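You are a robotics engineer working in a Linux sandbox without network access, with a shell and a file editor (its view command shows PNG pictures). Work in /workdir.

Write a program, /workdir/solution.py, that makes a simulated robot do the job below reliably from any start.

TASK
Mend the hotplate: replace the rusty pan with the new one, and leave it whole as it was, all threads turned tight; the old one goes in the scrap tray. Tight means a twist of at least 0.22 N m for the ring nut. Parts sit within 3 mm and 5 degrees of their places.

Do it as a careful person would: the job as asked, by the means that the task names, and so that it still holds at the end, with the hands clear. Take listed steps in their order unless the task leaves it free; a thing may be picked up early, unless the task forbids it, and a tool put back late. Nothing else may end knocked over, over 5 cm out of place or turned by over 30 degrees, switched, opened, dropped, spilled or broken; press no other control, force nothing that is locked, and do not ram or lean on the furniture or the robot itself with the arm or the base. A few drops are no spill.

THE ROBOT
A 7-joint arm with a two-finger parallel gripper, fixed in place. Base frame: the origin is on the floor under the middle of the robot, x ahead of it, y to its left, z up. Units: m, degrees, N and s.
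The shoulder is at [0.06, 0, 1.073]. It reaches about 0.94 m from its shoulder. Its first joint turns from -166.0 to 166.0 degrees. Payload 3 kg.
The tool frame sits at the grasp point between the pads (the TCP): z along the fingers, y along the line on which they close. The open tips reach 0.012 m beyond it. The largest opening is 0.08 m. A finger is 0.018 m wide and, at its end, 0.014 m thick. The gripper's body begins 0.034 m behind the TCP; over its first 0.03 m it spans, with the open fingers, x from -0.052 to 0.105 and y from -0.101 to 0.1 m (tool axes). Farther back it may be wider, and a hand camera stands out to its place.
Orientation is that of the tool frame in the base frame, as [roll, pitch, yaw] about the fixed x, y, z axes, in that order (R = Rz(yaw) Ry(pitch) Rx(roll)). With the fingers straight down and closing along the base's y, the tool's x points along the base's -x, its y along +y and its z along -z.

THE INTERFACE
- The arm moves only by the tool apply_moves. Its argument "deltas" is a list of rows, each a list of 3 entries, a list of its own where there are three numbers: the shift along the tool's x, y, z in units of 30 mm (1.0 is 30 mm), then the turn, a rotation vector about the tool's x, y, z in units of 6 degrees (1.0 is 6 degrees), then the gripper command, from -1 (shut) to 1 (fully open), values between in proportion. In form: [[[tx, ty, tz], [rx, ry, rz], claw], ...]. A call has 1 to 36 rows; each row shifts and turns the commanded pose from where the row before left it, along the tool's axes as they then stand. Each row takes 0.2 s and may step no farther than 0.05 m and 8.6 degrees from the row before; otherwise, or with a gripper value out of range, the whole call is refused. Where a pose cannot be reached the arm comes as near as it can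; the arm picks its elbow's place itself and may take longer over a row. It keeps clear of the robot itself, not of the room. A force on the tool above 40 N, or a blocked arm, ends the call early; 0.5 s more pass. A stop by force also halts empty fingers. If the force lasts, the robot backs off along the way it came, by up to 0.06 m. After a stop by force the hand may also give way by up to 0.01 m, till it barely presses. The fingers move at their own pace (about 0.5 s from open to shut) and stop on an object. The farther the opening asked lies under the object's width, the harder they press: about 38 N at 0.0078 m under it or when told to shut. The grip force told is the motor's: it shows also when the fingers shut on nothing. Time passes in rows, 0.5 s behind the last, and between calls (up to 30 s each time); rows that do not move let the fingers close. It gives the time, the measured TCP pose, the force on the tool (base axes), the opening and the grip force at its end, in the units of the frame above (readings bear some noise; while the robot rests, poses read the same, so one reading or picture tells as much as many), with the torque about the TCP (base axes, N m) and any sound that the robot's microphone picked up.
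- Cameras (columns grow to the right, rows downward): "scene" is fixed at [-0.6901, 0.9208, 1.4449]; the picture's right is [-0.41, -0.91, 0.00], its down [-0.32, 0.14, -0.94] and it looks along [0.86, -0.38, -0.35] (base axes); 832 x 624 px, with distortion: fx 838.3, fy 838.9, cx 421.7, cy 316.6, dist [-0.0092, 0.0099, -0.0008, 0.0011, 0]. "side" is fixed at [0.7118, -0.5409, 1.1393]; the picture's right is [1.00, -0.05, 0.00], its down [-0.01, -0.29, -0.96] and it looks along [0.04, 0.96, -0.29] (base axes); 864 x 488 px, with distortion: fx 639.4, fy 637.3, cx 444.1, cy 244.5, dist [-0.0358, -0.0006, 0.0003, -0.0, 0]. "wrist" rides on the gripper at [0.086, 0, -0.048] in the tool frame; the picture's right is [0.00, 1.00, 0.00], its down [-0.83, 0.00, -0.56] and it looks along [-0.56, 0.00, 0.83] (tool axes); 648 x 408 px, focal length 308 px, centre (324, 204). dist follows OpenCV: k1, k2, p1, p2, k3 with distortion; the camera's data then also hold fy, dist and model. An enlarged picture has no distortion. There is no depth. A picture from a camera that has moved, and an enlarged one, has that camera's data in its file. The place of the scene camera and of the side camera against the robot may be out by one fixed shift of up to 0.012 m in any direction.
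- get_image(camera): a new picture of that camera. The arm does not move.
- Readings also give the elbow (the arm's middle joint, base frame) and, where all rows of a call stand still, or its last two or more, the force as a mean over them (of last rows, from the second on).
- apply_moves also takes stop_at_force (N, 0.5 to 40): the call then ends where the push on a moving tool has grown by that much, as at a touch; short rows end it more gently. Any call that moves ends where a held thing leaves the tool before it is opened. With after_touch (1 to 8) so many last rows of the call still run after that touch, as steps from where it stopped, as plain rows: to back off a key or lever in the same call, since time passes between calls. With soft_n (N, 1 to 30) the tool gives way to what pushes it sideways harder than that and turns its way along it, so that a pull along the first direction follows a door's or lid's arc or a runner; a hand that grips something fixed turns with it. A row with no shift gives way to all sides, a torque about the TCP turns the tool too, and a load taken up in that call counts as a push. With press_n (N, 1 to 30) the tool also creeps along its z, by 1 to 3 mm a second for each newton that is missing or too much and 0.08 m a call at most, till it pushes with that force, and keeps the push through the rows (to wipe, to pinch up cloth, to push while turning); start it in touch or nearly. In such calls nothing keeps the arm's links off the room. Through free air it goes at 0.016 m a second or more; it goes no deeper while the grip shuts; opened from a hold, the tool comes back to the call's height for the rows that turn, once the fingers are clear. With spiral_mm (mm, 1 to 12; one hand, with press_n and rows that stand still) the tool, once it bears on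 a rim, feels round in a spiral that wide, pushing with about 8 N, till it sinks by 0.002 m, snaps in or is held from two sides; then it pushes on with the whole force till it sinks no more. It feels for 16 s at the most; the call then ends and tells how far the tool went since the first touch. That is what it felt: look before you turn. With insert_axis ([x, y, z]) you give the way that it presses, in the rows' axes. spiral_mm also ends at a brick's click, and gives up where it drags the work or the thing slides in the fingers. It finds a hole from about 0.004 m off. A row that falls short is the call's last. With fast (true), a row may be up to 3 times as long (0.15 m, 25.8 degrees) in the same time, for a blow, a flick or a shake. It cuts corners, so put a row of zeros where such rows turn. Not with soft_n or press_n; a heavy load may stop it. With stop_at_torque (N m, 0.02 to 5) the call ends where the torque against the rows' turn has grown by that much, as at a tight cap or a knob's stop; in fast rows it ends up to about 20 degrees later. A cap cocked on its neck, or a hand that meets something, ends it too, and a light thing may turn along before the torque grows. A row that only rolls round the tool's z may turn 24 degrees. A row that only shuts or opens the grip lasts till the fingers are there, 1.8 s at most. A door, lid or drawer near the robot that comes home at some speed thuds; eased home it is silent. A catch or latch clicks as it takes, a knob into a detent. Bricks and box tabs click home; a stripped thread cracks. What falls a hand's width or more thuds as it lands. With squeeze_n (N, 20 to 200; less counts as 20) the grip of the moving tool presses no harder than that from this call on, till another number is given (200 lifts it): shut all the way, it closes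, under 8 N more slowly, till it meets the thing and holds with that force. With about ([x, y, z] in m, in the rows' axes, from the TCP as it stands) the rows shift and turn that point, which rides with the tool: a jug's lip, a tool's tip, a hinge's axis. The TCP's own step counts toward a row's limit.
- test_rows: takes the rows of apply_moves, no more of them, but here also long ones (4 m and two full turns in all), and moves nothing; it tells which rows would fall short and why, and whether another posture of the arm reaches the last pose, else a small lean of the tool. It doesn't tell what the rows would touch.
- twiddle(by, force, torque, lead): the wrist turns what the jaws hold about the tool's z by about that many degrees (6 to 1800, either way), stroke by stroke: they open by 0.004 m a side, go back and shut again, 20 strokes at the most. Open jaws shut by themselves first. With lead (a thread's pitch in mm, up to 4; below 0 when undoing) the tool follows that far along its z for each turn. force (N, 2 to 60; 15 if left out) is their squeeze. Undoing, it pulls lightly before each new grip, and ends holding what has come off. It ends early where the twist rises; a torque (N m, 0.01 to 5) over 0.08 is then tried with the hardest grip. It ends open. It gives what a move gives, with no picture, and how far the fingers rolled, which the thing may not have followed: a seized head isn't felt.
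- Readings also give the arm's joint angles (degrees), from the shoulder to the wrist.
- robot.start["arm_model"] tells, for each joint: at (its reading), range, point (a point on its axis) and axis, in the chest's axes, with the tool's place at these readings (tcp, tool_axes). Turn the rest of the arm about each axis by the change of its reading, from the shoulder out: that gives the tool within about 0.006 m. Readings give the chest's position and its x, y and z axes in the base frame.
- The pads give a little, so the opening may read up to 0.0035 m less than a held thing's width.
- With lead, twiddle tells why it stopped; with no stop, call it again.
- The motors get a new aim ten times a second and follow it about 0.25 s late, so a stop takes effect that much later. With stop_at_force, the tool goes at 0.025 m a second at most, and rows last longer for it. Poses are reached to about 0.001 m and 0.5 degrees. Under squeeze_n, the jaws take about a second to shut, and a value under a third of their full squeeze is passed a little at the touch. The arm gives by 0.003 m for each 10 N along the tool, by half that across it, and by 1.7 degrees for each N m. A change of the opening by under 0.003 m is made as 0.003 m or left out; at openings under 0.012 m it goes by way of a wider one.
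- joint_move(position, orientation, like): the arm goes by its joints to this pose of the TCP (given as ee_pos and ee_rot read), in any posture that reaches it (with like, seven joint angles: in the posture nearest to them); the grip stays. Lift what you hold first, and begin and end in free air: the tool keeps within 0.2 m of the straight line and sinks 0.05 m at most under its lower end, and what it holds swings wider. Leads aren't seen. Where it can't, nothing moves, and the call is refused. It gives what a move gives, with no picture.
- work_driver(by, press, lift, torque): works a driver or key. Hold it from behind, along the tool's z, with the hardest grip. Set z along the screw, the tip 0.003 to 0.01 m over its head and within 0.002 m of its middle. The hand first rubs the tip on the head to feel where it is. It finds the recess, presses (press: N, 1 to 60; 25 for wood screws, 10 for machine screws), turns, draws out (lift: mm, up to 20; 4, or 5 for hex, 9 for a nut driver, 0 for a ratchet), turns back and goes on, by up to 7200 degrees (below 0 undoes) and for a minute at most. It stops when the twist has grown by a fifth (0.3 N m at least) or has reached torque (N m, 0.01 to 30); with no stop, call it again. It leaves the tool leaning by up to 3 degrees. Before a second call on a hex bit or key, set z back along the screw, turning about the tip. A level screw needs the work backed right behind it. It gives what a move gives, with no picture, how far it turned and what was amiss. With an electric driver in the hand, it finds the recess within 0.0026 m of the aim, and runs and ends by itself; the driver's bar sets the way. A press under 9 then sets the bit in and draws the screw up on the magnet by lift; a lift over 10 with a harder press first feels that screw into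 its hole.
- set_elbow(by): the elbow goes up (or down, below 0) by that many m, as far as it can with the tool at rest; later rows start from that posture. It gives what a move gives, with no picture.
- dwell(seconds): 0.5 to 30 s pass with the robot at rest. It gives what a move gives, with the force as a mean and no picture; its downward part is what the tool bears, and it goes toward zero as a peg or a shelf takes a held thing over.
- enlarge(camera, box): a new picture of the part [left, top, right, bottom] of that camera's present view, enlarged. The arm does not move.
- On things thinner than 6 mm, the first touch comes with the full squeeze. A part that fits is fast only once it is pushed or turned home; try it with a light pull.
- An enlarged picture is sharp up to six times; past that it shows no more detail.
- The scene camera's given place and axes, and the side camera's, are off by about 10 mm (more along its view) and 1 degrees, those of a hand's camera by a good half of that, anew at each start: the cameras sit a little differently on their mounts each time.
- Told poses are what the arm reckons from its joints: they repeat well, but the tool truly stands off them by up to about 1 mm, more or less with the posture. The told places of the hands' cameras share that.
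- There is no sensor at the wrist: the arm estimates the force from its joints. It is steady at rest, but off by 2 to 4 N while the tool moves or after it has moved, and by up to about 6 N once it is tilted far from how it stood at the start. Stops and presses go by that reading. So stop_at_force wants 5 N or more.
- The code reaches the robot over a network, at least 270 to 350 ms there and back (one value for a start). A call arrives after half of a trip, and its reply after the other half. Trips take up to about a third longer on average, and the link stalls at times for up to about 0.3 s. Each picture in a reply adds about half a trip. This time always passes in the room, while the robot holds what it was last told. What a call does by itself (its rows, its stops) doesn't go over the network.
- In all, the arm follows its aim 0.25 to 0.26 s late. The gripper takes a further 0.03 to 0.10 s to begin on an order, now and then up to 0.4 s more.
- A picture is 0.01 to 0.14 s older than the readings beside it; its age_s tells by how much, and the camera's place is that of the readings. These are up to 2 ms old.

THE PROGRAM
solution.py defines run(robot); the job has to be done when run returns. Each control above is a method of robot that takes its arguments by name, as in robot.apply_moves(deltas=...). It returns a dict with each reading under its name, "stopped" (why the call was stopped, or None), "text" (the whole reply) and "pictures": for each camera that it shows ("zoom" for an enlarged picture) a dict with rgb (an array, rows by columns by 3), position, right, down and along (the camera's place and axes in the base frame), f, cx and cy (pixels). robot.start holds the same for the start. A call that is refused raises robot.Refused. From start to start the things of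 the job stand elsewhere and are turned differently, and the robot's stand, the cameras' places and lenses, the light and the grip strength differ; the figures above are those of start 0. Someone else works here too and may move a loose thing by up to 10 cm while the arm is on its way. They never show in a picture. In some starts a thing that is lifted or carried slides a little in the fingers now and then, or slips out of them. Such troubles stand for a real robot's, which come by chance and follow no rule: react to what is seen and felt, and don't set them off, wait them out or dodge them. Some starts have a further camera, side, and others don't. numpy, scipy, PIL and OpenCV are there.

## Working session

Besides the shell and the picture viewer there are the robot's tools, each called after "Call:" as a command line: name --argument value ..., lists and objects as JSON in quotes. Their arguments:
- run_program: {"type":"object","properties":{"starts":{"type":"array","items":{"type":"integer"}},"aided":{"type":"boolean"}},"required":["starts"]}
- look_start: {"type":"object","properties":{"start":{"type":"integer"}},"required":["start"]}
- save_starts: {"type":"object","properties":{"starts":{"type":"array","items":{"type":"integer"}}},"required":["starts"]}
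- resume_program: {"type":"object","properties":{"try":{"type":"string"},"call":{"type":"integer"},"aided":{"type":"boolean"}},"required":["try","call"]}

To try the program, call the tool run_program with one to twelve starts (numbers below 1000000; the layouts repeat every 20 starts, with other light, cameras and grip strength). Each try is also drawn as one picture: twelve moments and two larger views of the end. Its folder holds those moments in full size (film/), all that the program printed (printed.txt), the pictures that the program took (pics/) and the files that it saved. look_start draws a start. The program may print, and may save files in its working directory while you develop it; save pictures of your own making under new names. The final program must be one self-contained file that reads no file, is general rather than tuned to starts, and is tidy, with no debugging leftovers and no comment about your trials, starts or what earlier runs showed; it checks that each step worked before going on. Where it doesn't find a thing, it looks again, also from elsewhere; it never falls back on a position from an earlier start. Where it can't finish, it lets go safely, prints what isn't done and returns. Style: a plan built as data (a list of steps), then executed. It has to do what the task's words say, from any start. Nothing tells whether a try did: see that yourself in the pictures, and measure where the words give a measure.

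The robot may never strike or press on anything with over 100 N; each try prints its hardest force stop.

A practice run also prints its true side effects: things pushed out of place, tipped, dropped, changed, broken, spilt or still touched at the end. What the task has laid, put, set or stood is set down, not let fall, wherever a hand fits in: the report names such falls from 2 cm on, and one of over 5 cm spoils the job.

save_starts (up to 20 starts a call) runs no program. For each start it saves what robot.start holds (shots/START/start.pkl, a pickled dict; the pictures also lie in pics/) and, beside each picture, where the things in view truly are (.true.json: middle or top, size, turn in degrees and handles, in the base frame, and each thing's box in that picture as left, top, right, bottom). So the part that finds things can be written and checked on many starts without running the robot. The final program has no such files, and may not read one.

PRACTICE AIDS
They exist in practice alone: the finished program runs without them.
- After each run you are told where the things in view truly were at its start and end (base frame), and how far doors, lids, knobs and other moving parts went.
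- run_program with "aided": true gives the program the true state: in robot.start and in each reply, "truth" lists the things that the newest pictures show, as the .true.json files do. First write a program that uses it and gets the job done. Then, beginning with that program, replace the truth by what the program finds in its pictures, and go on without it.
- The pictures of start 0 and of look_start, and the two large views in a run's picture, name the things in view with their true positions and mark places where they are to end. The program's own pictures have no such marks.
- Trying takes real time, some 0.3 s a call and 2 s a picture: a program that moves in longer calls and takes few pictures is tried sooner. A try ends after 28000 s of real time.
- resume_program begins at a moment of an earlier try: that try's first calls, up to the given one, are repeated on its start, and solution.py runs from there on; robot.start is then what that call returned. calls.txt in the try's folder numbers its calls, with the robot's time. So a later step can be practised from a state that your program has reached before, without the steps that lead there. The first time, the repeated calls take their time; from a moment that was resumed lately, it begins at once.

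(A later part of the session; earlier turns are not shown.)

```bash
cd /workdir; cat src/d_arm.py src/e_bench.py
```

```text
# ------------------------------------------------------------------------------------------ arm

FLIP = np.diag([-1.0, 1.0, -1.0, 1.0])
FULL_OPENING = 0.08
WRIST_HEIGHT, WRIST_OFFSET, ARM_LENGTH = 0.207, 0.088, 0.7175
ROLL_MIDDLE, ROLL_PLAY, MOST_LEAN = 45.0, 145.0, 45.0
TOUCH_N, BUMP_N = 6, 12


class Trouble(Exception):
    """A step went wrong; it may be tried again."""


class Arm:
    """Moves the hand along straight lines. hand is the measured pose, and aim the commanded one."""

    def __init__(self, robot):
        self.robot = robot
        self.shoulder = np.add(robot.start["chest position"], robot.start["arm_model"]["point"][1])
        self.note(robot.start)
        self.aim, self.claw = self.hand, 1.0

    def note(self, reading):
        tool = frame(reading["ee_pos"])
        tool[:3, :3] = Rotation.from_euler("xyz", reading["ee_rot"], degrees=True).as_matrix()
        self.hand, self.gap, self.joints = tool @ FLIP, reading["finger_gap"], reading["joint angles"]
        return reading

    def bearing(self, pose):
        return bearing(place_of(pose) - self.shoulder)

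    def roll(self, pose):
        """The hand's yaw against the arm's bearing, counted the way that the last joint can give it."""
        return wrapped(yaw_of(pose) - self.bearing(pose) - ROLL_MIDDLE) + ROLL_MIDDLE

    def slack(self, pose):
        """How much farther the arm could stretch with the hand at this pose."""
        wrist = transform(inv(pose), self.shoulder) - WRIST_HEIGHT * UP
        return ARM_LENGTH - np.hypot(norm(wrist[:2]) - WRIST_OFFSET, wrist[2])

    def reaches(self, pose):
        return tilt_of(pose) < MOST_LEAN and abs(self.roll(pose) - ROLL_MIDDLE) < ROLL_PLAY and self.slack(pose) > 0

    def drawn_in(self, pose, slack=0.0):
        """The pose, drawn toward the shoulder as far as is needed to reach it."""
        while self.slack(pose) < slack:
            pose = frame(-MM * heading(self.bearing(pose))) @ pose
        return pose

    def path(self, start, goal, stride, eased=False):
        """Poses along the straight way to the goal, turning the way round that the last joint allows."""
        turn = wrapped(yaw_of(goal) - yaw_of(start))
        if abs(turn) > 20:
            by_joints = self.joints[0] + self.joints[2] - self.joints[6]
            turn += 360 * round((self.bearing(goal) + self.roll(goal) - by_joints - turn) / 360)
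        begin = np.array([*place_of(start), yaw_of(start), *lean_of(start)])
        change = np.array([*place_of(goal), yaw_of(start) + turn, *lean_of(goal)]) - begin
        shares = np.linspace(0, 1, int(max(norm(change[:3]) / stride, (abs(turn) + norm(change[4:])) / 5)) + 2)
        if eased:
            shares = (1 - np.cos(np.pi * shares)) / 2
        return [upright(at[:3], at[3]) @ frame(turn=at[4:]) for at in begin + shares[:, None] * change]

    def pass_through(self, way, guard=None):
        """Goes from the first of these poses through the others, or till the tool meets a force of guard; tells if it got through."""
        steps = [inv(before @ FLIP) @ after @ FLIP for before, after in zip(way, way[1:])]
        rows = [[list(place_of(step) / 0.03), list(turn_of(step) / 6), self.claw] for step in steps]
        limits = {"stop_at_force": guard} if guard else {}
        for first in range(0, len(rows), 36):
            if self.note(self.robot.apply_moves(deltas=rows[first:first + 36], **limits))["stopped"]:
                self.aim = self.hand
                return False
        self.aim = way[-1]
        return True

    def move(self, goal, stride=0.03, guard=None, free=True):
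        """Goes straight to the goal. A free hand starts from where it is measured to be, which makes up for its lag; a bound one from its aim."""
        return self.pass_through(self.path(self.hand if free else self.aim, goal, stride, guard is None), guard)

    def go(self, goal, stride=0.03):
        """A move through free air."""
        for _ in range(3):
            if not self.move(goal, stride):
                raise Trouble("the arm was stopped on its way")
            if norm(place_of(self.hand) - place_of(goal)) < 6 * MM:
                return
        raise Trouble("the arm did not get where it was sent")

    def open_to(self, gap):
        self.claw = float(np.clip(2 * gap / FULL_OPENING - 1, -1, 1))
        self.note(self.robot.apply_moves(deltas=[[[0, 0, 0], [0, 0, 0], self.claw]]))

    def rest(self):
        self.note(self.robot.dwell(seconds=0.5))

    def twiddle(self, **how):
        reading = self.note(self.robot.twiddle(**how))
        self.aim = self.hand
        return reading


# ------------------------------------------------------------------------------------------ room to work in

HAND_POINTS = MM * np.concatenate([
    lattice((-35, -5, 25, 52), around(101, 14.4), (34, 64)), lattice((-105, -80, -55), (-25, 0, 25), (34, 64))])
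AMPLE, LEAST = 22 * MM, 3 * MM
THREAD_PITCH, THREAD_HEIGHT = 1.5 * MM, 4.5 * MM


def finger_points(opening):
    return MM * np.array([(x, side * (opening / MM / 2 + y), z) for x in (-9, 0, 9) for side in (-1, 1)
                          for y, z in ((0, -10), (7, -10), (14, -8), (16, 8), (22, 20), (28, 34))])


def swept(poses, points):
    """The points of a frame at each of its poses."""
    poses = np.array(poses)
    return points @ poses[:, :3, :3].transpose(0, 2, 1) + poses[:, None, :3, 3]


class Place:
    """Where a part is to be put.

    It rides with its mate, if it has one, and the part may first touch it at the height entry. The part may come down
    aslant by one of the gives, and then settles. Of the turns that look alike, a degree from this one costs worth.
    """

    def __init__(self, part, pose, mate=None, entry=0.0, gives=(0,), worth=0.0):
        self.part, self.mate, self.entry, self.gives = part, mate, entry, gives
        self.offset = inv(mate.pose) @ pose if mate else pose
        self.turns = [(yaw, -worth * abs(yaw)) for yaw in range(-180, 180, part.period or 15)]

    def pose(self, yaw=0.0):
        return (self.mate.pose @ self.offset if self.mate else self.offset) @ upright(yaw=yaw)

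    def release(self, hold, give):
        """The hand's pose in the place's frame as it lets go, and by how much the part touches sooner.

        A wide part swings flat in the fingers as it is lowered. A small one is let go where it touches.
        """
        hand = inv(given(hold, give))
        droop = max(self.part.lowest(np.eye(4)) - self.part.lowest(hand @ hold), 0)
        return (hand, droop) if self.part.wide else (raised(hand, droop), 0.0)


class Bench:
    """The things of the job, and the choice of grips and free spots among them. bumps are poses that the hand could not get to."""

    def __init__(self, arm):
        self.arm = arm
        self.table = Thing("table", (0, 0, 30))
        self.board = Thing("board", (720, 330, 12), 0, BOARD_SHAPE, WOOD, period=180)
        self.backdrop = Thing("whatever stands behind the board", (2000, 400, 300))
        self.tray = Thing("scrap tray", (160, 150, 24), 10, TRAY_SHAPE, BLUE, period=180, wall=4)
        self.body = Thing("hotplate", (210, 200, 63), 6, BODY_SHAPE, CREAM, period=180)
        self.fixtures = {Thing("knob", (50, 80, 55)): frame((55 * MM, -100 * MM, 0)),
                         Thing("stud", (22, 22, 93), 11): frame(),
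                         **{Thing("socket", (21, 21, 71), 10.5): frame(88 * MM * heading(yaw + 45)) for yaw in QUARTERS}}
        self.grate = Part("pot grate", 186, 68, GRATE_SHAPE, DARK_ON_WOOD, 63, 8, arm_grips(), 8, 30, period=90)
        self.cap = Part("burner cap", 56, 16, CAP_SHAPE, DARK, 95, 7, round_grips(11, 7), 54.5, 70)
        self.crown = Part("flame crown", 54, 20, CROWN_SHAPE, DULL_STEEL, 82, 11, round_grips(12, 3), 52, 67)
        self.nut = Part("ring nut", 38, 16, NUT_SHAPE, BRASS, 66, 27, round_grips(8, 6.5), 36.3, 48)
        self.old_pan, self.new_pan = self.pans = [
            Part(name, 126, 18, PAN_SHAPE, colour, 63, 30, wall_grips(), 3, 12, wall=3.6, flare=0.72)
            for name, colour in (("rusty pan", RUST), ("new pan", STEEL))]
        self.stack = [self.new_pan, self.nut, self.crown, self.cap, self.grate]
        self.parts = [self.grate, self.cap, self.crown, self.nut, *self.pans]
        self.things = [self.board, self.tray, self.body, *self.parts]
        self.bumps = []

    # ---- where things are and belong

    def seat(self, part):
        return self.body.pose @ upright(part.seat * UP, 45)

    def seated(self, part, lift=0.0):
        """Whether the part lies in its seat on the hotplate, or up to lift over it."""
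        if part.pose is None:
            return False
        off = inv(self.seat(part)) @ part.pose
        return (norm(off[:2, 3]) < 3 * MM and -2.5 * MM < off[2, 3] < lift + 2.5 * MM and tilt_of(off) < 4
                and (not part.period or abs(wrapped(yaw_of(off), part.period)) < 4))

    def on_stud(self, part):
        return apart(part.middle, self.body.middle) < 6 * MM and part.top < self.body.top + 28 * MM

    def riders(self, thing):
        """The parts that lie on the hotplate, or in the tray."""
        if thing in self.parts or thing.pose is None:
            return []
        return [part for part in self.parts if part.pose is not None and thing.outside(part.middle) < 0]

    def parked(self, part):
        """Whether the part lies clear of the hotplate, the tray and the other parts."""
        return part.pose is not None and all(
            thing.outside(part.middle) > part.half[0] - 4 * MM for thing in self.things[1:] if thing is not part and thing.pose is not None)

    def scrapped(self, part):
        return part in self.riders(self.tray) and part.top < self.tray.top + 4 * MM

    def seat_place(self, part):
        lift = THREAD_HEIGHT * (part is self.nut)
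        seat = raised(self.seat(part), lift)
        if part is self.cap:
            seat[:2, 3] = self.crown.pose[:2, 3]
        return Place(part, seat, self.body, part.entry - lift, (0, 12, 20, 28) if part in self.pans else (0,),
                     0.1 * MM * (part in (self.grate, self.cap, self.crown)))

    def scrap_place(self, part):
        return Place(part, raised(self.tray.pose, self.tray.wall), self.tray, self.tray.height - self.tray.wall, (0, 12, 20, 28))

    def levels(self, thing, point, slack):
        """The heights at which the thing may be resting, within slack of this point."""
        heights, is_part = [], thing in self.parts
        if is_part and apart(point, self.body.middle) < slack + 10 * MM:
            heights += [self.seat(thing)[2, 3] + lift for lift in {0, THREAD_HEIGHT * (thing is self.nut)}]
        for under in (*self.pans, self.tray, self.body, self.board, self.table)[0 if is_part else -2:]:
            if under is not thing and under.pose is not None and under.outside(point) < slack:
                heights.append(under.floor)
                if under.outside(point) < -slack:
                    break
        return heights

    def crowded_out(self, thing, pose):
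        """Whether the thing cannot be at this pose, since something solid of its size or more is there."""
        points = transform(pose, thing.height * np.outer((0.25, 0.5, 0.75), UP))
        return any(np.sum(other.clearance(points, 1) < -MM) > 1
                   for other in self.obstacles(thing) if other is not self.grate and other.half[0] > 0.8 * thing.half[0])

    # ---- room for the hand

    def obstacles(self, without=None):
        for fixture, offset in self.fixtures.items():
            fixture.pose = self.body.pose @ offset
        return [thing for thing in (self.table, *self.things, *self.fixtures) if thing is not without and thing.pose is not None]

    def passing_heights(self, hands, points):
        """For each of these poses, the least height for the hand at which these points of it pass over everything."""
        points = swept([at_height(hand, 0) for hand in hands], points)
        rises = [np.where(thing.outside(points) < 15 * MM, thing.top - points[..., 2], -np.inf) for thing in self.obstacles()]
        return 12 * MM + np.max(rises, axis=(0, 2))

    def merits(self, part, hands):
        """How good each pose is for the open hand: roomy, well in reach, and with the camera toward the robot."""
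        merits = np.full(len(hands), -np.inf)
        reached = [number for number, hand in enumerate(hands) if self.arm.reaches(hand)]
        if reached:
            hands = [hands[number] for number in reached]
            body, fingers = swept(hands, HAND_POINTS), swept(hands, finger_points(part.opening))
            room = np.min([np.minimum(thing.clearance(body, 2).min(axis=1), thing.clearance(fingers, 10).min(axis=1))
                           for thing in (*self.obstacles(part), self.backdrop)], axis=0)
            ease = [0.1 * min(self.arm.slack(hand), 0.04) - 0.02 * MM * abs(self.arm.roll(hand)) for hand in hands]
            merits[reached] = np.where(room > -LEAST, np.minimum(room, AMPLE) + 10 * np.minimum(room - LEAST, 0) + ease, -np.inf)
        return merits

    def best_landing(self, hold, place):
        """The merit, the hand's pose and the droop of the best way to put a part in this hold in its place."""
        releases = {give: place.release(hold, give) for give in place.gives if give < tilt_of(hold) + 12}
        choices = [(bonus - LEAN_WORTH * give, place.pose(yaw) @ hand, droop)
                   for yaw, bonus in place.turns for give, (hand, droop) in releases.items()]
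        bonuses, hands, droops = zip(*choices)
        merits = self.merits(place.part, hands) + bonuses
        return merits.max(), hands[np.argmax(merits)], droops[np.argmax(merits)]

    def best_grip(self, part, pose, place=None):
        """The best grip of the part at this pose that can also put it in the place; None if there is none."""
        hands = [pose @ grip for grip, _ in part.grips]
        merits = self.merits(part, hands) + [bonus for _, bonus in part.grips]
        for number, bump in itertools.product(np.flatnonzero(np.isfinite(merits)), self.bumps):
            merits[number] -= AMPLE * near(hands[number], bump, 3 * MM, 20)
        best, best_merit = None, -np.inf
        for number in np.argsort(-merits)[:80]:
            if merits[number] + AMPLE + 4 * MM <= best_merit:
                break
            grip = part.grips[number][0]
            merit = merits[number] + (self.best_landing(self.hold_of(part, grip), place)[0] if place else AMPLE + 4 * MM)
            if merit > best_merit:
                best, best_merit = grip, merit
        return best

    def nearest_grip(self, part, hand):
        """Of the grips of the part as it lies, the one most like this pose of the hand."""
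        return max((grip for grip, _ in part.grips), key=lambda grip: np.trace((inv(hand) @ part.pose @ grip)[:3, :3])
                   - 10 * norm(place_of(hand) - place_of(part.pose @ grip)))

    def hold_of(self, part, grip):
        """The part's pose in the hand once it is lifted; a pan swings till its wall lies flat between the pads."""
        return given(inv(grip), tilt_of(grip) - WALL_SLANT) if part in self.pans else inv(grip)

    def reserved(self, part):
        """Points that the hand will take up when it changes the pans."""
        poses = [pose for pose in (self.scrap_place(self.old_pan).pose(), self.new_pan.pose) if pose is not None]
        grips = [self.best_grip(pan, pose) if pan is not part else None for pan, pose in zip(self.pans, poses)]
        return [point for pose, grip in zip(poses, grips) if grip is not None for point in transform(pose @ grip, HAND_POINTS)]

    def free_place(self, part):
        """A level spot for the part, with room round it and away from the table's edge."""
        table, board = self.table, self.board
        spots = transform(table.pose, lattice(around(table.half[0], 5 * MM), around(table.half[1], 5 * MM), [0]))
        spots[:, 2] = np.where(board.outside(spots) < 0, board.top, table.top)
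        rooms = [thing.outside(spots) - part.half[0] for thing in (*self.obstacles(part), self.backdrop) if thing not in (table, board)]
        rooms += [np.maximum(apart(spots, point) - part.half[0], 2 * (point[2] - spots[:, 2] - part.height)) for point in self.reserved(part)]
        far = apart(spots, self.arm.shoulder)
        cost = (0.01 * apart(spots, self.body.middle) + 0.05 * np.maximum(far - 0.7, 0)
                + 0.15 * np.maximum(table.outside(spots) + part.half[0] + 60 * MM, 0))
        choices = []
        for yaw in yaw_of(table.pose) + 45 + (around(45, 15) if part.period else np.zeros(1)):
            feet = spots[:, None] + [part.half[0] * heading(yaw + turn) for turn in range(0, 360, part.period or 45)]
            side = np.where(spots[:, 2:] > table.top, -1, 1)
            footing = np.minimum(side * board.outside(feet), -table.outside(feet)).min(axis=1) - 4 * MM
            room = np.minimum(np.min([*rooms, footing], axis=0), AMPLE)
            choices += [(room[number] - cost[number], number, yaw) for number in np.flatnonzero((room > LEAST) & (far < 0.85))]
        grips = [grip for grip, bonus in part.grips if bonus >= 0]
        best, best_merit = None, -np.inf
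        for merit, number, yaw in sorted(choices, reverse=True)[:1500]:
            if merit <= best_merit:
                break
            pose = upright(spots[number], yaw)
            merit = min(merit, self.merits(part, [pose @ grip for grip in grips]).max() - cost[number])
            if merit > best_merit:
                best, best_merit = pose, merit
        if best is None:
            raise Trouble(f"there is no free spot for the {part.name}")
        return Place(part, best, gives=range(0, 25 if part is self.grate else 61, 12))
```

```bash
cd /workdir; cat src/f_look.py
```

```text
# ------------------------------------------------------------------------------------------ looking

NOMINAL_MOUNT = FLIP @ frame((0.086, 0, -0.0475), (0, 0, 90)) @ frame(turn=(-34.25, 0, 0))
MOUNT_SPREAD = (6, 6, 6, 1, 1, 1)
LIKELY, GONE, FOUND, SURE, SLANT_DOUBT, IN_SIGHT = 0.1, 0.44, 0.55, 0.8, 0.12, 0.4
FAR, NEAR = 0.55, 0.2
CLIMB, SAG = 12 * MM, 0.15
TILTS = (0, 15, 30, 45, 60, 90, 180)
CALIBRATION_VIEWS = [(0, (0, 0, 0)), (-80, (0, 0, 0)), (0, (0, -20, 0)), (80, (20, 0, 0)), (160, (0, 0, 0))]
SEARCH_VIEWS = [(0, FAR, 0), (0, 0.35, 100), (0, 0.35, -80), (0, 0.35, 170), (0.3, FAR, 0), (-0.3, FAR, 0)]


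def attitudes(thing, tilts):
    """The ways in which a thing may be lying at these tilts, coarsely."""
    yaws = range(0, thing.period, 10) if thing.period else [0]
    return [frame(turn=tilt * heading(way)) @ upright(yaw=yaw)
            for tilt in tilts for way in range(0, 360, {0: 360, 180: 360, 15: 45}.get(tilt, 30)) for yaw in yaws]


def likelier(flat, slanted):
    """Of two scores with their poses; a free slant fits anything a little better, so its score counts for less."""
    return flat if flat[0] > slanted[0] - SLANT_DOUBT else (slanted[0] - SLANT_DOUBT, slanted[1])


class Lookout:
    """Takes the camera about and keeps the bench's poses up to date. A held part has no pose, but a hold in the hand."""

    def __init__(self, robot):
        self.robot = robot
        self.arm = Arm(robot)
        self.bench = Bench(self.arm)
        self.eye = Eye(NOMINAL_MOUNT, self.bench.things)
        self.held = self.hold = self.view = None
        self.gains, self.lost = np.ones(3), {}

    # ---- getting about

    def safe_heights(self, hands):
        """How high the hand has to be at each of these poses; a load may sag, and a lost thing may be anywhere."""
        points = np.concatenate([HAND_POINTS, finger_points(self.arm.gap)])
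        if self.held:
            load = transform(self.hold, self.held.shape.points[::3])
            points = np.concatenate([points, load - SAG * np.outer(norm(load, axis=1), UP)])
        heights = self.bench.passing_heights(hands, points)
        return np.maximum(heights, self.bench.body.top + 0.12) if self.lost else heights

    def travel(self, goal):
        """Goes to a pose in free air, over the things on the way. A load is kept low, so that it could not fall far."""
        arm, goal = self.arm, self.arm.drawn_in(goal)
        stride = 0.02 if self.held else 0.03
        if apart(place_of(goal), place_of(arm.hand)) > 5 * MM or norm(turn_of(inv(goal) @ arm.hand)) > 5:
            way, ends = arm.path(arm.hand, goal, 10 * MM, eased=True), (arm.hand[2, 3], goal[2, 3])
            heights = np.maximum(self.safe_heights(way), min(ends))
            if self.held:
                heights[[0, -1]] = np.maximum(heights[[0, -1]], ends)
                rows = np.arange(len(way))
                heights = np.max(heights - CLIMB * abs(rows - rows[:, None]), axis=1)
                way = [arm.drawn_in(at_height(pose, height)) for pose, height in zip(way, heights)]
                if not (arm.move(way[0], stride) and arm.pass_through(way)):
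                    raise Trouble(f"the {self.held.name} was not carried all the way")
            else:
                for pose in (arm.hand, goal):
                    if pose[2, 3] < heights.max() - 2 * MM:
                        arm.go(arm.drawn_in(at_height(pose, heights.max())), stride)
        arm.go(goal, stride)

    def vantage(self, target, distance, roll=0.0, lean=(0, 0, 0)):
        """The hand's pose that brings the target into the middle of the picture; with no roll, the camera is toward the robot."""
        hand = upright(target, bearing(target - self.arm.shoulder) + roll) @ frame(turn=lean)
        return self.arm.drawn_in(hand @ frame(-transform(self.eye.mount, distance * UP)), 10 * MM)

    def look(self, hand=None):
        """A view from where the hand is, or from a pose that is first raised clear of the things under it."""
        if hand is not None:
            self.travel(at_height(hand, max(hand[2, 3], *self.safe_heights([hand]))))
        self.arm.rest()
        picture = self.robot.get_image(camera="wrist")["pictures"]["wrist"]
        self.view = View(picture, self.arm.hand, self.arm.gap, [(self.held, self.hold)] * bool(self.held), self.gains)
        return self.view

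    def overview(self, target, distance=FAR, turn=0.0):
        """A view of the target from the hotplate's front, or from that far round it."""
        roll = yaw_of(self.bench.body.pose) + 90 - bearing(target - self.arm.shoulder) + turn
        return self.look(self.vantage(target, distance, np.clip(wrapped(roll - ROLL_MIDDLE) + ROLL_MIDDLE, -95, 185)))

    # ---- the first look round

    def survey(self):
        """Finds the hotplate, learns from it how the camera sits on the hand, and charts the bench round it."""
        arm, bench = self.arm, self.bench
        arm.open_to(FULL_OPENING)
        ahead = arm.bearing(arm.hand)
        for turn in (0, 35, -35, 70, -70):
            place = arm.shoulder + 0.42 * heading(ahead + turn) + 0.18 * UP
            arm.go(upright(place, ahead + turn) @ frame(turn=(0, 10, 0)))
            if self.home_in() and self.calibrate():
                break
        else:
            raise Trouble("the hotplate is nowhere to be seen")
        self.chart_board()
        self.lost = dict.fromkeys((bench.tray, bench.new_pan), bench.body.pose)

    def home_in(self):
        """Looks for the hotplate from afar, and tells if two views from different sides agree on where it is."""
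        last = None
        for roll in (45, -15, 45, -15):
            if not self.find_hotplate(self.look()):
                break
            middle = self.bench.grate.middle
            if last is not None and norm(middle - last) < 30 * MM:
                return True
            self.arm.go(self.vantage(middle, FAR, roll))
            last = middle
        return False

    def stack_up(self, grate_pose):
        """Takes the hotplate to be standing whole under its grate."""
        bench = self.bench
        bench.body.pose = grate_pose @ inv(upright(bench.grate.seat * UP, 45))
        for part in bench.parts:
            part.pose = None if part is bench.new_pan else bench.seat(part)

    def find_hotplate(self, view):
        """Looks all over a view, at any height, for the grate's ring with a rusty pan under it."""
        bench, eye, camera = self.bench, self.eye, self.eye.camera(view)
        for thing in bench.things:
            thing.pose = None
        pixels = lattice(*(np.arange(18, size, 36) for size in view.size))
        rays = np.column_stack([(pixels - view.centre) / view.focal, np.ones(len(pixels))]) @ camera[:3, :3].T
        poses = [upright(place_of(camera) - ray * drop / ray[2]) for drop in 0.3 * 1.05 ** np.arange(16) for ray in rays if ray[2] < -0.5]
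        rings = [pose for _, pose in eye.search([view], bench.grate, poses, nearby(36, 4))[:12]]
        grates = eye.search([view], bench.grate, [ring @ upright(yaw=yaw) for ring in rings for yaw in range(0, 90, 5)], nearby(4, 2))
        for score, pose in grates[:40]:
            if score > FOUND and eye.search([view], bench.old_pan, [pose], nearby(6, 2))[0][0] > 2 * LIKELY:
                self.stack_up(pose)
                return True
        return False

    def sight_grate(self, view):
        """The best score and pose for the grate in a close view, within a few centimetres of where it was."""
        eye, grate = self.eye, self.bench.grate
        poses = [raised(grate.pose, rise) @ upright(yaw=yaw) for rise in around(0.035, 0.005) for yaw in around(6, 2)]
        return eye.best_fit([view], grate, [eye.search([view], grate, poses, nearby(32, 2))[0][1]], (3, 3, 3, 0, 0, 2))

    def calibrate(self):
        """Goes round the hotplate, and fits it, the camera's mount and the gains to the views; tells if they agree."""
        bench, eye, mount = self.bench, self.eye, self.eye.mount
        views = [self.look(self.vantage(bench.cap.middle, NEAR + 0.08))]
        score, pose = self.sight_grate(views[0])
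        if score < FOUND:
            return False
        self.stack_up(pose)
        views += [self.look(self.vantage(bench.cap.middle, NEAR, roll, lean)) for roll, lean in CALIBRATION_VIEWS]
        self.fit_mount(views)
        if eye.score(views, bench.grate) < SURE:
            eye.mount = mount
            return False
        backs = transform(inv(eye.mount), finger_backs(self.arm.gap))
        white = np.median([view.image[view.cells(backs[view.shows(backs)])] for view in views], axis=(0, 1))
        self.gains = self.gains * FINGER_WHITE / white
        return True

    def fit_mount(self, views):
        """Shifts the mount till all the views put the grate in one place, then fits it together with the hotplate."""
        bench, eye, spread = self.bench, self.eye, (4, 4, 4, 0, 0, 2)
        seen = np.concatenate([place_of(self.sight_grate(view)[1]) for view in views])
        slopes = np.concatenate([np.hstack([np.eye(3), -view.hand[:3, :3]]) for view in views])
        place, shift = np.linalg.lstsq(slopes, seen, rcond=None)[0].reshape(2, 3)
        eye.mount = frame(shift) @ eye.mount
        self.stack_up(upright(place, yaw_of(bench.grate.pose)))
        eye.fit(views, {bench.grate: spread}, (7, 5, 3, 3), MOUNT_SPREAD)
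        self.stack_up(bench.grate.pose)
        front = max(QUARTERS, key=lambda yaw: sum(self.knob_shows(view, yaw) for view in views))
        self.stack_up(bench.grate.pose @ upright(yaw=front))
        things = (bench.body, bench.grate, bench.cap, bench.old_pan)
        eye.fit(views, dict.fromkeys(things, spread), (5, 4, 3, 2, 1.5, 1.5), MOUNT_SPREAD, by_fingers=True)

    def knob_shows(self, view, yaw):
        """How dark it is where the knob would be, were the hotplate turned by yaw."""
        spots = transform(self.bench.body.pose @ upright(yaw=yaw), MM * np.array([55, -120, 35]) + nearby(6, 3, 6))
        spots = transform(inv(self.eye.camera(view)), spots)
        return np.mean(view.colour_map(DARK)[view.cells(spots)] * view.shows(spots) * ~Screen(self.eye.scene(view)).hides(spots))

    def chart_board(self):
        """Finds the board that the hotplate stands on, and the table's edges round it."""
        bench, board = self.bench, self.bench.board
        views = [self.overview(transform(bench.body.pose, side * 0.2 * heading(0))) for side in (-1, 1)]
        pose = raised(bench.body.pose, -board.height)
        for scale in (1, 0.2):
            shifts = scale * lattice(around(0.15, 6 * MM), around(0.09, 6 * MM), [0]) @ pose[:3, :3].T
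            poses = [pose @ upright(yaw=scale * yaw) for yaw in around(16, 1)]
            scores = np.array([np.mean([self.paler_within(view, pose, shifts) for view in views], axis=0) for pose in poses])
            turn, shift = np.unravel_index(np.argmax(scores), scores.shape)
            pose = frame(shifts[shift]) @ poses[turn]
        if scores.max() < 2 * LIKELY:
            raise Trouble("the board's edges do not show")
        board.pose = pose
        front, skew = self.table_edge(views, board.pose @ upright(yaw=-90), board.half[::-1])
        square = board.pose @ upright(yaw=skew)
        left, right = (self.table_edge(views, square @ upright(yaw=yaw), board.half)[0] for yaw in (180, 0))
        bench.table.half = np.array([left + right, front + board.half[1]]) / 2
        bench.table.pose = square @ frame(((right - left) / 2, (board.half[1] - front) / 2, -bench.table.height))
        bench.backdrop.pose = board.pose @ frame((0, board.half[1] + bench.backdrop.half[1] + 25 * MM, 0))

    def paler_within(self, view, pose, shifts):
        """How clearly the wood is paler inside the board's outline than outside, were it at the pose moved by each shift."""
        board, camera = self.bench.board, self.eye.camera(view)
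        rim = board.shape.points[board.shape.crease][::5]
        outward = np.cross(board.shape.tangents[board.shape.crease][::5], UP)
        inner, outer = (view.cells(transform(inv(camera) @ pose, rim + side * 5 * MM * outward) + (shifts @ camera[:3, :3])[:, None])
                        for side in (-1, 1))
        red, _, blue = np.log(view.image + 10).transpose(2, 0, 1)
        wood, pale = view.colour_map(WOOD), blue - red
        alike = wood[inner] * wood[outer] * (abs(red[inner] - red[outer]) < 0.35)
        return np.mean(alike * np.clip((pale[inner] - pale[outer]) / 0.2, -1, 1), axis=1)

    def table_edge(self, views, outward, half):
        """The distance and the skew of the table's edge along the x axis of outward: there the wood ends, or else the view."""
        distances, skews, along = half[0] + np.arange(16, 330, 2) * MM, around(6, 0.5), np.linspace(-half[1], half[1], 40)
        lines = lattice(distances, skews, along)
        points = np.column_stack([lines[:, 0] - lines[:, 2] * np.tan(np.radians(lines[:, 1])), lines[:, 2], 0 * lines[:, 2]])
        step, shown = 0, 0
        for view in views:
            inner, outer = (transform(inv(self.eye.camera(view)) @ outward, points + side * 5 * MM * heading(0)) for side in (-1, 1))
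            bright, wood = np.log(view.image[..., 1] + 10), view.colour_map(WOOD)[view.cells(inner)]
            step += view.shows(outer) * wood * np.clip((bright[view.cells(inner)] - bright[view.cells(outer)]) / 0.4, 0, 1)
            shown += view.shows(outer)
        step, shown = (values.reshape(len(distances), len(skews), -1).mean(axis=2) for values in (step, shown))
        step = step / np.maximum(shown, 0.3)
        ends = (step.max(axis=1) > 0.4) | (shown.max(axis=1) < 0.3)
        first = np.argmax(ends) if ends.any() else len(distances) - 1
        number, skew = np.unravel_index(np.argmax(step[first:first + 20]), (20, len(skews)))
        return distances[first + number], skews[skew]

    # ---- keeping track

    def lose(self, thing, pose):
        """Notes that the thing is to be looked for, and the pose in which it was last known."""
        self.lost[thing] = pose
        if isinstance(thing, Part):
            thing.pose = None

    @contextlib.contextmanager
    def with_riders(self, thing):
        """Whatever lies on the thing keeps its place on it while the thing's pose is put right."""
        riders = {part: inv(thing.pose) @ part.pose for part in self.bench.riders(thing)}
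        try:
            yield
        finally:
            for part, offset in riders.items():
                part.pose = thing.pose @ offset

    def lying_flat(self, views, thing, pose, sideways, turn):
        """The best score and pose for the thing lying flat on what is under it, within so many mm and degrees of this pose."""
        yaws = yaw_of(pose) + around(turn * bool(thing.period), 2)
        levels = self.bench.levels(thing, place_of(pose), sideways * MM)
        poses = [upright((*pose[:2, 3], level), yaw) for level in levels or [pose[2, 3]] for yaw in yaws]
        found = self.eye.search(views, thing, poses, nearby(sideways, 1.5))
        return self.eye.best_fit(views, thing, [pose for _, pose in found[:3]], (2, 2, 0.4, 0, 0, 2))

    def follow(self, view, thing):
        """Fits a thing that may have moved a little to the view; it is lost if it does not show there."""
        for carrier in (self.bench.body, self.bench.tray):
            if thing in self.bench.riders(carrier) and self.eye.shown(view, carrier) > IN_SIGHT:
                self.follow(view, carrier)
        score, pose = self.lying_flat([view], thing, thing.pose, 12, 6)
        if score < SURE and thing is not self.bench.body:
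            score, pose = likelier((score, pose), self.eye.pinpoint([view], thing, [thing.pose], nearby(12, 1.5, 3)))
        if score < FOUND * self.eye.legible(view, thing, pose):
            self.lose(thing, thing.pose)
            raise Trouble(f"the {thing.name} is not where it should be")
        with self.with_riders(thing):
            thing.pose = pose

    def misses(self, view, things):
        """Tells if one of the things does not show where it was. The largest, which may hide others, is then lost."""
        eye = self.eye
        missing = [thing for thing in things if eye.shown(view, thing) > 0.6
                   and eye.search([view], thing, [thing.pose], nearby(6, 1.5))[0][0] < GONE * eye.legible(view, thing, thing.pose)]
        if missing:
            thing = max(missing, key=lambda thing: thing.half[0])
            self.lose(thing, thing.pose)
        return bool(missing)

    def mind_neighbours(self):
        """Makes sure that the loose things round the hand are where they were."""
        loose = [thing for thing in (self.bench.tray, *self.bench.parts) if self.bench.parked(thing)]
        if self.misses(self.view, [thing for thing in loose if apart(thing.middle, place_of(self.arm.hand)) < 0.2]):
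            raise Trouble("something near the hand has been moved")

    def glance(self):
        """Finds what is lost, and looks over the bench for anything else that is not where it was."""
        unchecked = [thing for thing in self.bench.things[1:] if thing is not self.held]
        while True:
            for thing in list(self.lost):
                with self.with_riders(thing):
                    self.find(thing)
                unchecked.remove(thing)
            if not self.misses(self.overview(self.bench.body.middle), unchecked):
                return

    def resting(self, thing, turns, points, slack):
        """Poses of the thing in each of these turns, with its middle over each of these points."""
        drops = [(turn, (thing.lowest(turn) - thing.lowest(np.eye(4))) * UP + transform(turn, thing.height / 2 * UP) * (1, 1, 0)) for turn in turns]
        return [frame((*point[:2], level) - drop) @ turn
                for point in points for level in self.bench.levels(thing, point, slack) for turn, drop in drops]

    def find(self, thing):
        """Searches the table for a lost thing from one side after another, and looks closely at what may be it."""
        bench, near, last, tried = self.bench, place_of(self.lost[thing]), thing.pose, []
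        cells = transform(bench.table.pose, lattice(around(bench.table.half[0], 60 * MM), around(bench.table.half[1] + 0.06, 60 * MM), [0]))
        level = self.resting(thing, attitudes(thing, (0,)), cells, 30 * MM)
        aslant = level if thing.period else self.resting(thing, attitudes(thing, (30, 60, 90)), cells[apart(cells, near) < 0.14], 30 * MM)
        for aside, distance, turn in SEARCH_VIEWS:
            view = self.overview(np.array([*near[:2], bench.board.top]) + aside * bench.board.pose[:3, 0], distance, turn)
            for poses in (level, aslant):
                for score, pose in self.eye.search([view], thing, poses, nearby(30, 5 * distance) @ bench.table.pose[:3, :3].T):
                    middle = transform(pose, thing.height / 2 * UP)
                    if score > LIKELY and all(apart(middle, other) > 20 * MM for other in tried) and not bench.crowded_out(thing, pose):
                        tried.append(middle)
                        if self.examine(thing, pose):
                            thing.pose = thing.turned_like(thing.pose, self.lost.pop(thing))
                            return
                        thing.pose = last
                        break
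        raise Trouble(f"the {thing.name} is nowhere to be seen")

    def examine(self, thing, pose):
        """Looks at a thing that may be near this pose from the two sides that show it best; tells if it is there."""
        thing.pose = pose
        middle, preview = thing.middle, copy.copy(self.view)
        hands, shown = [self.vantage(middle, 0.24 + thing.half[0], roll) for roll in range(-90, 181, 45)], []
        for preview.hand in hands:
            shown.append(self.eye.shown(preview, thing) - 0.001 * abs(self.arm.roll(preview.hand)))
        pair = max(itertools.combinations(range(len(hands)), 2), key=lambda two: shown[two[0]] + shown[two[1]] - (two[1] - two[0] < 2))
        views = [self.look(hands[number]) for number in pair]
        score, pose = self.lying_flat(views, thing, pose, 24, (thing.period or 0) / 2)
        poses = self.resting(thing, attitudes(thing, TILTS if isinstance(thing, Part) else (0,)), [middle], 30 * MM)
        if score < SURE and poses:
            score, pose = likelier((score, pose), self.eye.pinpoint(views, thing, poses, nearby(24, 3, 6)))
        thing.pose = pose
        return score > FOUND and not self.bench.crowded_out(thing, pose)

    def sight_held(self):
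        """Measures how the held part sits in the fingers, if it is to be seen there."""
        part, view = self.held, self.look()
        is_pan = part in self.bench.pans
        poses = [view.hand @ turned(self.hold, turn, place_of(WALL_PINCH)) for turn in lattice(around(4 * is_pan, 4), around(24, 4), [0])]
        shifts = lattice(around(12 * MM, MM), around(MM, MM), around(12 * MM, MM)) @ view.hand[:3, :3].T
        poses = [view.hand @ self.hold, *self.eye.narrow([view], part, poses, shifts, (3, 1.5) * is_pan, 0.7)]
        score, pose = self.eye.best_fit([view], part, poses, (2, 2, 2, 3, 2, 3) if is_pan else (2, 0.5, 2, 1, 2, 1), view.hand)
        if score > FOUND * self.eye.legible(view, part, pose):
            self.hold = view.carried[part] = inv(view.hand) @ pose
```

```bash
cd /workdir; cat src/g_job.py; cat devlog.py; cat ed.py; cat mkres.py; cat drops.py
```

```text
# ------------------------------------------------------------------------------------------ the job

STANDOFF, HOVER, LIFT = 60 * MM, 35 * MM, 36 * MM
TWISTS_NM = (0.35, 0.35, 0.3, 0.26)


class Job(Lookout):
    """The skills that the plan's steps call on, and the checks that say whether a step is done."""

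    def __init__(self, robot):
        super().__init__(robot)
        self.tightened = False

    # ---- taking

    def close_in(self, part, place=None):
        """Looks at the part from right over it, brings the open fingers round it, and gives the grip."""
        arm = self.arm
        arm.open_to(part.opening)
        for _ in range(4):
            grip = self.bench.best_grip(part, part.pose, place)
            if grip is None:
                raise Trouble(f"the hand has no room to take the {part.name}")
            expected = part.pose @ grip
            self.follow(self.look(expected @ frame(STANDOFF * UP)), part)
            self.mind_neighbours()
            grip = self.bench.nearest_grip(part, expected)
            if near(part.pose @ grip, expected, 5 * MM, 5):
                break
        goal = part.pose @ grip
        if all(arm.move(arm.drawn_in(goal @ frame(short * UP), -MM), guard=BUMP_N) for short in (22 * MM, 0)):
            return grip
        if near(arm.hand, goal, 4 * MM, 5):
            arm.move(arm.hand @ frame(MM * UP))
            return grip
        self.bench.bumps.append(goal)
        self.draw_back()
        self.lose(part, part.pose)
        raise Trouble(f"the fingers met something on their way to the {part.name}")

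    def take(self, part, place):
        arm, bench = self.arm, self.bench
        grip = self.close_in(part, place)
        if part is bench.nut and bench.on_stud(part):
            self.unscrew()
        else:
            arm.open_to(0)
        self.held, self.hold, part.pose = part, bench.hold_of(part, grip), None
        if not (self.gripping() and arm.move(arm.drawn_in(raised(arm.hand, LIFT), -MM), guard=20)):
            self.lose(part, arm.hand @ self.hold)
            self.let_go()
            raise Trouble(f"the {part.name} did not come up with the fingers")

    def unscrew(self):
        """Undoes the nut by half turns, with a light pull after each, and ends holding it."""
        arm, self.tightened = self.arm, False
        axis, yaw = place_of(arm.aim), arm.bearing(arm.aim)
        for stroke in range(12):
            begin, end = (upright(axis + min((stroke + done) * THREAD_PITCH / 2, THREAD_HEIGHT + MM) * UP, yaw + roll)
                          for done, roll in ((0, ROLL_MIDDLE - 90), (1, ROLL_MIDDLE + 90)))
            arm.move(begin, free=False)
            arm.open_to(0)
            arm.move(raised(end, MM), free=False)
            if arm.move(raised(end, 13 * MM), stride=MM, guard=7, free=False):
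                return
            arm.move(end, free=False)
            arm.open_to(self.bench.nut.opening)
        self.draw_back()
        raise Trouble("the ring nut does not come off")

    def gripping(self):
        return self.arm.gap > 0.4 * self.held.width

    # ---- putting

    def line_up(self, place):
        """Holds the part over the place and looks at both; gives the hand's pose at the landing, and the part's droop under it."""
        part, landing = self.held, None
        for _ in range(4):
            aimed, (merit, landing, droop) = landing, self.bench.best_landing(self.hold, place)
            if not np.isfinite(merit):
                raise Trouble(f"the hand has no room to put the {part.name} down")
            if aimed is not None and near(aimed, landing, 3 * MM, 3):
                break
            self.travel(raised(landing, place.entry + droop + HOVER))
            self.sight_held()
            if place.mate and self.eye.shown(self.view, place.mate) > IN_SIGHT:
                self.follow(self.view, place.mate)
            self.mind_neighbours()
        return landing, droop

    def put(self, place):
        """Lowers the held part till it touches; lets go of it if it has come all the way down, and looks how it lies."""
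        arm, part = self.arm, self.held
        landing, droop = self.line_up(place)
        if all(arm.move(arm.drawn_in(raised(landing, place.entry + droop + over), -MM), guard=BUMP_N) for over in (HOVER / 2, 4 * MM)):
            arm.move(raised(landing, -4 * MM), guard=TOUCH_N + 4 * (droop > 2 * MM))
        if not self.gripping():
            raise Trouble(f"the {part.name} slipped out")
        if arm.hand[2, 3] - landing[2, 3] > (2.5 if place.mate else 6) * MM + droop / 3:
            arm.go(arm.drawn_in(raised(landing, place.entry + droop + HOVER)), 10 * MM)
            raise Trouble(f"the {part.name} does not go down into its place")
        part.pose = part.turned_like(place.pose(), landing @ self.hold)
        self.let_go()
        self.follow(self.look(), part)

    def let_go(self):
        part, self.held = self.held, None
        self.arm.open_to(part.opening)
        self.draw_back()

    def draw_back(self):
        """Draws the open fingers back along their length."""
        arm = self.arm
        arm.move(arm.drawn_in(arm.hand @ frame(20 * MM * UP), -MM), guard=BUMP_N)
        arm.go(arm.drawn_in(arm.hand @ frame((STANDOFF - 20 * MM) * UP)))

    def carry(self, part, place):
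        """Brings the part to the place, or to a free spot where the hand cannot get it there in one go."""
        bench = self.bench
        if self.held and self.held is not part:
            self.put(bench.free_place(self.held))
        if not self.held:
            if bench.best_grip(part, part.pose, place) is None:
                place = bench.free_place(part)
            self.take(part, place)
        elif not np.isfinite(bench.best_landing(self.hold, place)[0]):
            place = bench.free_place(part)
        self.put(place)

    # ---- skills

    def set_aside(self, part):
        self.carry(part, self.bench.free_place(part))

    def scrap(self, part):
        self.carry(part, self.bench.scrap_place(part))

    def fit(self, part):
        self.carry(part, self.bench.seat_place(part))

    def twist(self, by, torque):
        """Turns the nut on by so many degrees, and tells if the twist rose to the torque before that."""
        return "torque" in (self.arm.twiddle(by=by, lead=THREAD_PITCH / MM, torque=torque, force=30)["stopped"] or "")

    def tighten(self, part):
        """Runs the nut down its thread, and proves it with short twists: as hard a one as the fingers can give without slipping."""
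        self.close_in(part)
        for _ in range(2):
            if self.twist(720, TWISTS_NM[0]):
                break
        self.tightened = any(self.twist(45, torque) for torque in TWISTS_NM)
        self.arm.open_to(part.opening)
        self.draw_back()
        self.follow(self.look(), part)

    # ---- checks

    def fitted(self, part):
        return self.bench.seated(part, THREAD_HEIGHT * (part is self.bench.nut))

    def tight(self, part):
        return self.tightened and self.bench.seated(part)

    def out_of_the_way(self, part):
        """Whether the part is set aside, or all that belongs under it is as it should be."""
        bench = self.bench
        under = bench.stack[:bench.stack.index(part)]
        return bench.parked(part) or all(self.tight(other) if other is bench.nut else self.fitted(other) for other in under)

    def take_stock(self):
        """Brings up to date what is known of the bench and of the hand's load."""
        self.arm.rest()
        if self.held and not self.gripping():
            self.lose(self.held, self.arm.hand @ self.hold)
            self.held = None
        if self.bench.table.pose is None:
            self.survey()
        if self.lost or not self.held:
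            self.glance()

    def leave(self):
        """Sets down whatever is still held, and lifts the hand clear."""
        for _ in range(3):
            with contextlib.suppress(Trouble, self.robot.Refused):
                if self.held and self.gripping():
                    self.set_aside(self.held)
        self.arm.move(self.arm.drawn_in(raised(self.arm.hand, 0.1), 20 * MM), guard=BUMP_N)


# ------------------------------------------------------------------------------------------ the plan

Step = collections.namedtuple("Step", "words part skill done")
MOST_TRIES, MOST_ALIKE_TROUBLES = 12, 8


def make_plan(job):
    bench = job.bench
    return [
        Step("take off the pot grate", bench.grate, job.set_aside, job.out_of_the_way),
        Step("take off the burner cap", bench.cap, job.set_aside, job.out_of_the_way),
        Step("take off the flame crown", bench.crown, job.set_aside, job.out_of_the_way),
        Step("undo the ring nut", bench.nut, job.set_aside, job.out_of_the_way),
        Step("put the rusty pan in the scrap tray", bench.old_pan, job.scrap, bench.scrapped),
        Step("fit the new pan", bench.new_pan, job.fit, job.fitted),
        Step("put the ring nut on its thread", bench.nut, job.fit, job.fitted),
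        Step("tighten the ring nut", bench.nut, job.tighten, job.tight),
        Step("fit the flame crown", bench.crown, job.fit, job.fitted),
        Step("fit the burner cap", bench.cap, job.fit, job.fitted),
        Step("fit the pot grate", bench.grate, job.fit, job.fitted),
    ]


def run(robot):
    """Looks over the bench and works on the first step that is not done, till all are."""
    job = Job(robot)
    plan = make_plan(job)
    left, tries, troubles = plan, collections.Counter(), collections.Counter()
    while left and tries[left[0]] < MOST_TRIES and max(troubles.values(), default=0) < MOST_ALIKE_TROUBLES:
        try:
            job.take_stock()
            left = list(itertools.dropwhile(lambda step: step.done(step.part), plan))
            if left:
                tries[left[0]] += 1
                left[0].skill(left[0].part)
        except (Trouble, robot.Refused) as trouble:
            troubles[str(trouble)] += 1
            print(f"Trouble: {trouble}.")
    job.leave()
    print("Not done: " + "; ".join(step.words for step in left) + "." if left else "The hotplate is mended.")


# ====================================================================== DEV LOGGING (not in the final program)
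import pickle as _pickle, time as _time
np.set_printoptions(precision=1, suppress=True, linewidth=220)
_S = dict(n=0, t=0.0, truth={}, f=None, job=None)
_NAMES = {'board': 'maple pastry board'}
def _log(*a):
    if _S['f'] is None: _S['f'] = open('log.txt', 'w')
    print('%6.1f' % _S['t'], *a, file=_S['f'], flush=True)
class _Robot:
    def __init__(s, r):
        s._r = r; s.start = r.start; s.Refused = r.Refused
        if 'arm_model' not in s.start: s.start = dict(s.start, arm_model={'point': [[0.06, 0, 0]] * 2})
    def __getattr__(s, name):
        f = getattr(s._r, name)
        def call(**k):
            try: out = f(**k)
            except s.Refused as e:
                _log('REFUSED', name, e); raise
            _S['calls'] = _S.get('calls', 0) + 1
            _S['ff'] = out.get('finger_force')
            _S['t'] = out.get('time_s', _S['t'])
            if out.get('stopped') and name != 'get_image' and 'as much as was asked' not in out['stopped']: _log('  stop[%d]' % _S['calls'], name, out['stopped'][:52], np.array(out.get('ft_force')), 'gap', out.get('finger_gap'))
            if name == 'twiddle': _log('  twiddle', out.get('fingers rolled'), out['stopped'], out['moment'], out['ee_pos'])
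            if out.get('heard'): _log('  heard', out['heard'])
            if name == 'get_image':
                _S['truth'] = {t['name']: t for t in out.get('truth') or [] if 'centre' in t}; _S['pic'] = out['pictures']['wrist']
            return out
        return call
def _err(thing, pose=None):
    pose = thing.pose if pose is None else pose
    t = _S['truth'].get(_NAMES.get(thing.name, thing.name))
    if pose is None: return 'None'
    mid = transform(pose, thing.height / 2 * UP)
    return 'at %s tilt %.1f' % (mid / MM, tilt_of(pose)) + (' ERR %s' % ((mid - np.array(t['centre'])) / MM) if t else '')
def _wrap(cls, name, after=None, before=None):
    f = getattr(cls, name)
    def g(self, *a, **k):
        if before: before(self, *a, **k)
        t = _time.process_time()
        try: r = f(self, *a, **k)
        except Trouble as e:
            if not getattr(e, 'logged', 0): _log('TROUBLE in', name, e); e.logged = 1
            raise
        _S['cpu'] = _time.process_time() - t
        if after: after(self, r, *a, **k)
        return r
    setattr(cls, name, g)
def _saved(self, view, *a):
    n = _S['n'] = _S['n'] + 1; p = _S['pic']
    cv2.imwrite('v%03d.png' % n, p['rgb'][:, :, ::-1])
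    _pickle.dump(dict(hand=view.hand, gap=self.arm.gap, f=p['f'], cx=p['cx'], cy=p['cy'], truth=_S['truth'], mount=self.eye.mount, gains=self.gains, held=self.held and self.held.name, hold=self.hold, call=_S['calls'],
                      poses={t.name: t.pose for t in [*self.bench.things, self.bench.table, self.bench.backdrop]}, table=self.bench.table.half, lost={t.name: v for t, v in self.lost.items()}, tight=self.tightened), open('v%03d.pkl' % n, 'wb'))
def _sc(self, view, thing):
    return 'score %.2f shown %.2f' % (self.eye.score([view], thing), self.eye.shown(view, thing))
def _held(self, r):
    part = self.held; part.pose = self.view.hand @ self.hold; s = _sc(self, self.view, part); e = _err(part); part.pose = None
    d = inv(_S['hold']) @ self.hold
    _log('  v%d held' % _S['n'], part.name, r, s, e, 'changed', (place_of(self.hold) - place_of(_S['hold'])) / MM, '%.1f' % norm(turn_of(d)))
def _glanced(self, view):
    _log('  v%d glance' % _S['n'], ' '.join('%s %.2f/%.2f' % (t.name.split()[-1], self.eye.search([view], t, [t.pose], nearby(6, 2))[0][0], self.eye.shown(view, t)) for t in self.bench.things[1:] if t.pose is not None))
_wrap(Lookout, 'look', _saved)
_wrap(Lookout, 'overview', lambda self, v, target, *a: _glanced(self, v) if not a and self.bench.table.pose is not None else None)
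_wrap(Lookout, 'survey', lambda self, r: _log('survey: gains', self.gains * 100, 'mount', (place_of(self.eye.mount) - place_of(NOMINAL_MOUNT)) / MM, 'body', _err(self.bench.body), 'board', _err(self.bench.board), 'table', self.bench.table.half / MM))
_wrap(Lookout, 'follow', lambda self, r, view, thing: _log('  v%d follow' % _S['n'], thing.name, _sc(self, view, thing), _err(thing)))
_wrap(Lookout, 'sight_held', _held, lambda self: _S.update(hold=self.hold))
_wrap(Lookout, 'lose', None, lambda self, thing, near: _log('  v%d LOSE' % _S['n'], thing.name))
_wrap(Lookout, 'examine', lambda self, r, thing, pose: _log('  v%d examine' % _S['n'], thing.name, r, 'flat %.2f' % _S['pin'], _err(thing), 'cpu %.0f' % _S['cpu']))
_wrap(Eye, 'pinpoint', lambda self, r, v, thing, *a: _log('     slanted %.2f' % r[0], _err(thing, r[1])))
_wrap(Lookout, 'lying_flat', lambda self, r, *a: _S.update(pin=r[0]))
for _n in ('set_aside', 'scrap', 'fit', 'tighten'):
    _wrap(Job, _n, None, lambda self, part, _n=_n: _log('STEP[%d]' % _S['calls'], _n, part.name))
_wrap(Job, 'close_in', lambda self, grip, part, *a: _log('  gripped at tilt %.0f roll %.0f off' % (tilt_of(self.arm.hand), self.arm.roll(self.arm.hand)), (place_of(self.arm.hand) - place_of(part.pose @ grip)) / MM))
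_wrap(Job, 'take', lambda self, r, part, place: _log('  taken gap %.1f force %s' % (self.arm.gap / MM, _S['ff'])))
_wrap(Job, 'line_up', lambda self, r, place: (_S.update(landing=r[0]), _log('  lined up tilt %.0f roll %.0f droop %.1f' % (tilt_of(r[0]), self.arm.roll(r[0]), r[1] / MM))))
_wrap(Job, 'let_go', None, lambda self: _log('  let go, off', (place_of(self.arm.hand) - place_of(_S.get('landing', np.eye(4)))) / MM))
for _n in ('put', 'take_stock'): _wrap(Job, _n)
_run = run
def run(robot):
    t = _time.process_time()
    try: _run(_Robot(robot))
    finally: _log('END cpu %.0f' % (_time.process_time() - t), 'pictures', _S['n'])
def sub(p,old,new):
    s=open(p).read(); assert s.count(old)==1,(p,old,s.count(old)); open(p,'w').write(s.replace(old,new))
def between(p,a,b,new):
    s=open(p).read(); i=s.index(a); j=s.index(b,i) if b else len(s); open(p,'w').write(s[:i]+new+s[j:])
A,S,T,V,D,B,L,G=['/workdir/src/'+n+'.py' for n in 'a_geometry b_shapes b_things c_vision d_arm e_bench f_look g_job'.split()]
# usage: mkres.py run n [extra.py]  -> builds solution.py that starts from the state at picture n
import sys,pickle,base64,subprocess,glob
run=glob.glob('/workdir/runs/'+sys.argv[1].replace('_','_start'))[0]; d=pickle.load(open('%s/v%03d.pkl'%(run,int(sys.argv[2])),'rb')); d.pop('truth')
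open('/tmp/resume.py','w').write('''
import base64
_D=_pickle.loads(base64.b64decode(%r))
_init=Job.__init__
def _init2(J,robot):
    _init(J,robot); b=J.bench; d=_D
    for t in [*b.things,b.table,b.backdrop]: t.pose=d['poses'][t.name]
    b.table.half=d['table']; J.eye.mount=d['mount']; J.gains=d.get('gains',np.ones(3)); names={t.name:t for t in b.things}
    J.held=names.get(d['held']); J.hold=d['hold']; J.lost={names[k]:v for k,v in d['lost'].items()}; J.tightened=d['tight']
    J.arm.rest(); J.arm.aim=J.arm.hand; J.arm.claw=-1.0 if J.held else 2*J.arm.gap/FULL_OPENING-1; _S['calls']=d['call']+1
Job.__init__=_init2
'''%base64.b64encode(pickle.dumps(d))+(open(sys.argv[3]).read() if sys.argv[3:] else ''))
subprocess.run(['sh','/workdir/mk.sh','/tmp/resume.py']); print('resume',run.split('/')[-1],'call',d['call'])

# deliberate drops, practice only
_DROP_P, _DROP_PARTS = 0.5, None
_rng = None
_take = Job.take
def _take2(self, part, place):
    global _rng
    if _rng is None: _rng = np.random.default_rng(int(abs(self.robot.start['ee_pos'][1]) * 1e5) + 7)
    _S['drop'] = None
    _take(self, part, place)
    _S['ndrop'] = _S.get('ndrop', {})
    if _rng.random() < _DROP_P and (not _DROP_PARTS or part.name in _DROP_PARTS) and _S['ndrop'].get(part.name, 0) < 2:
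        _S['drop'] = _rng.uniform(0.05, 0.95); _S['ndrop'][part.name] = _S['ndrop'].get(part.name, 0) + 1
Job.take = _take2
_go = Arm.go
def _go2(self, goal, stride=0.03):
    if _S.get('drop') is not None and self.claw < -0.99 and apart(place_of(goal), place_of(self.hand)) > 0.05:
        poses = [pose @ FLIP for pose in self.path(self.hand, goal, stride, True)]
        steps = [inv(a) @ b for a, b in zip(poses, poses[1:])][:30]
        k = int(_S['drop'] * len(steps)); _S['drop'] = None; claw = min(2 * (self.gap + 0.02) / FULL_OPENING - 1, 1)
        rows = [[list(place_of(s) / 0.03), list(turn_of(s) / 6), -1.0 if n < k else claw] for n, s in enumerate(steps[:k + 3])]
        self.note(self.robot.apply_moves(deltas=rows)); _log('  DROPPED at', place_of(self.hand) / MM)
        self.rest(); self.move(raised(self.hand, 0.03)); self.open_to(0)
        raise Trouble('dropped on purpose')
    _go(self, goal, stride)
Arm.go = _go2
```

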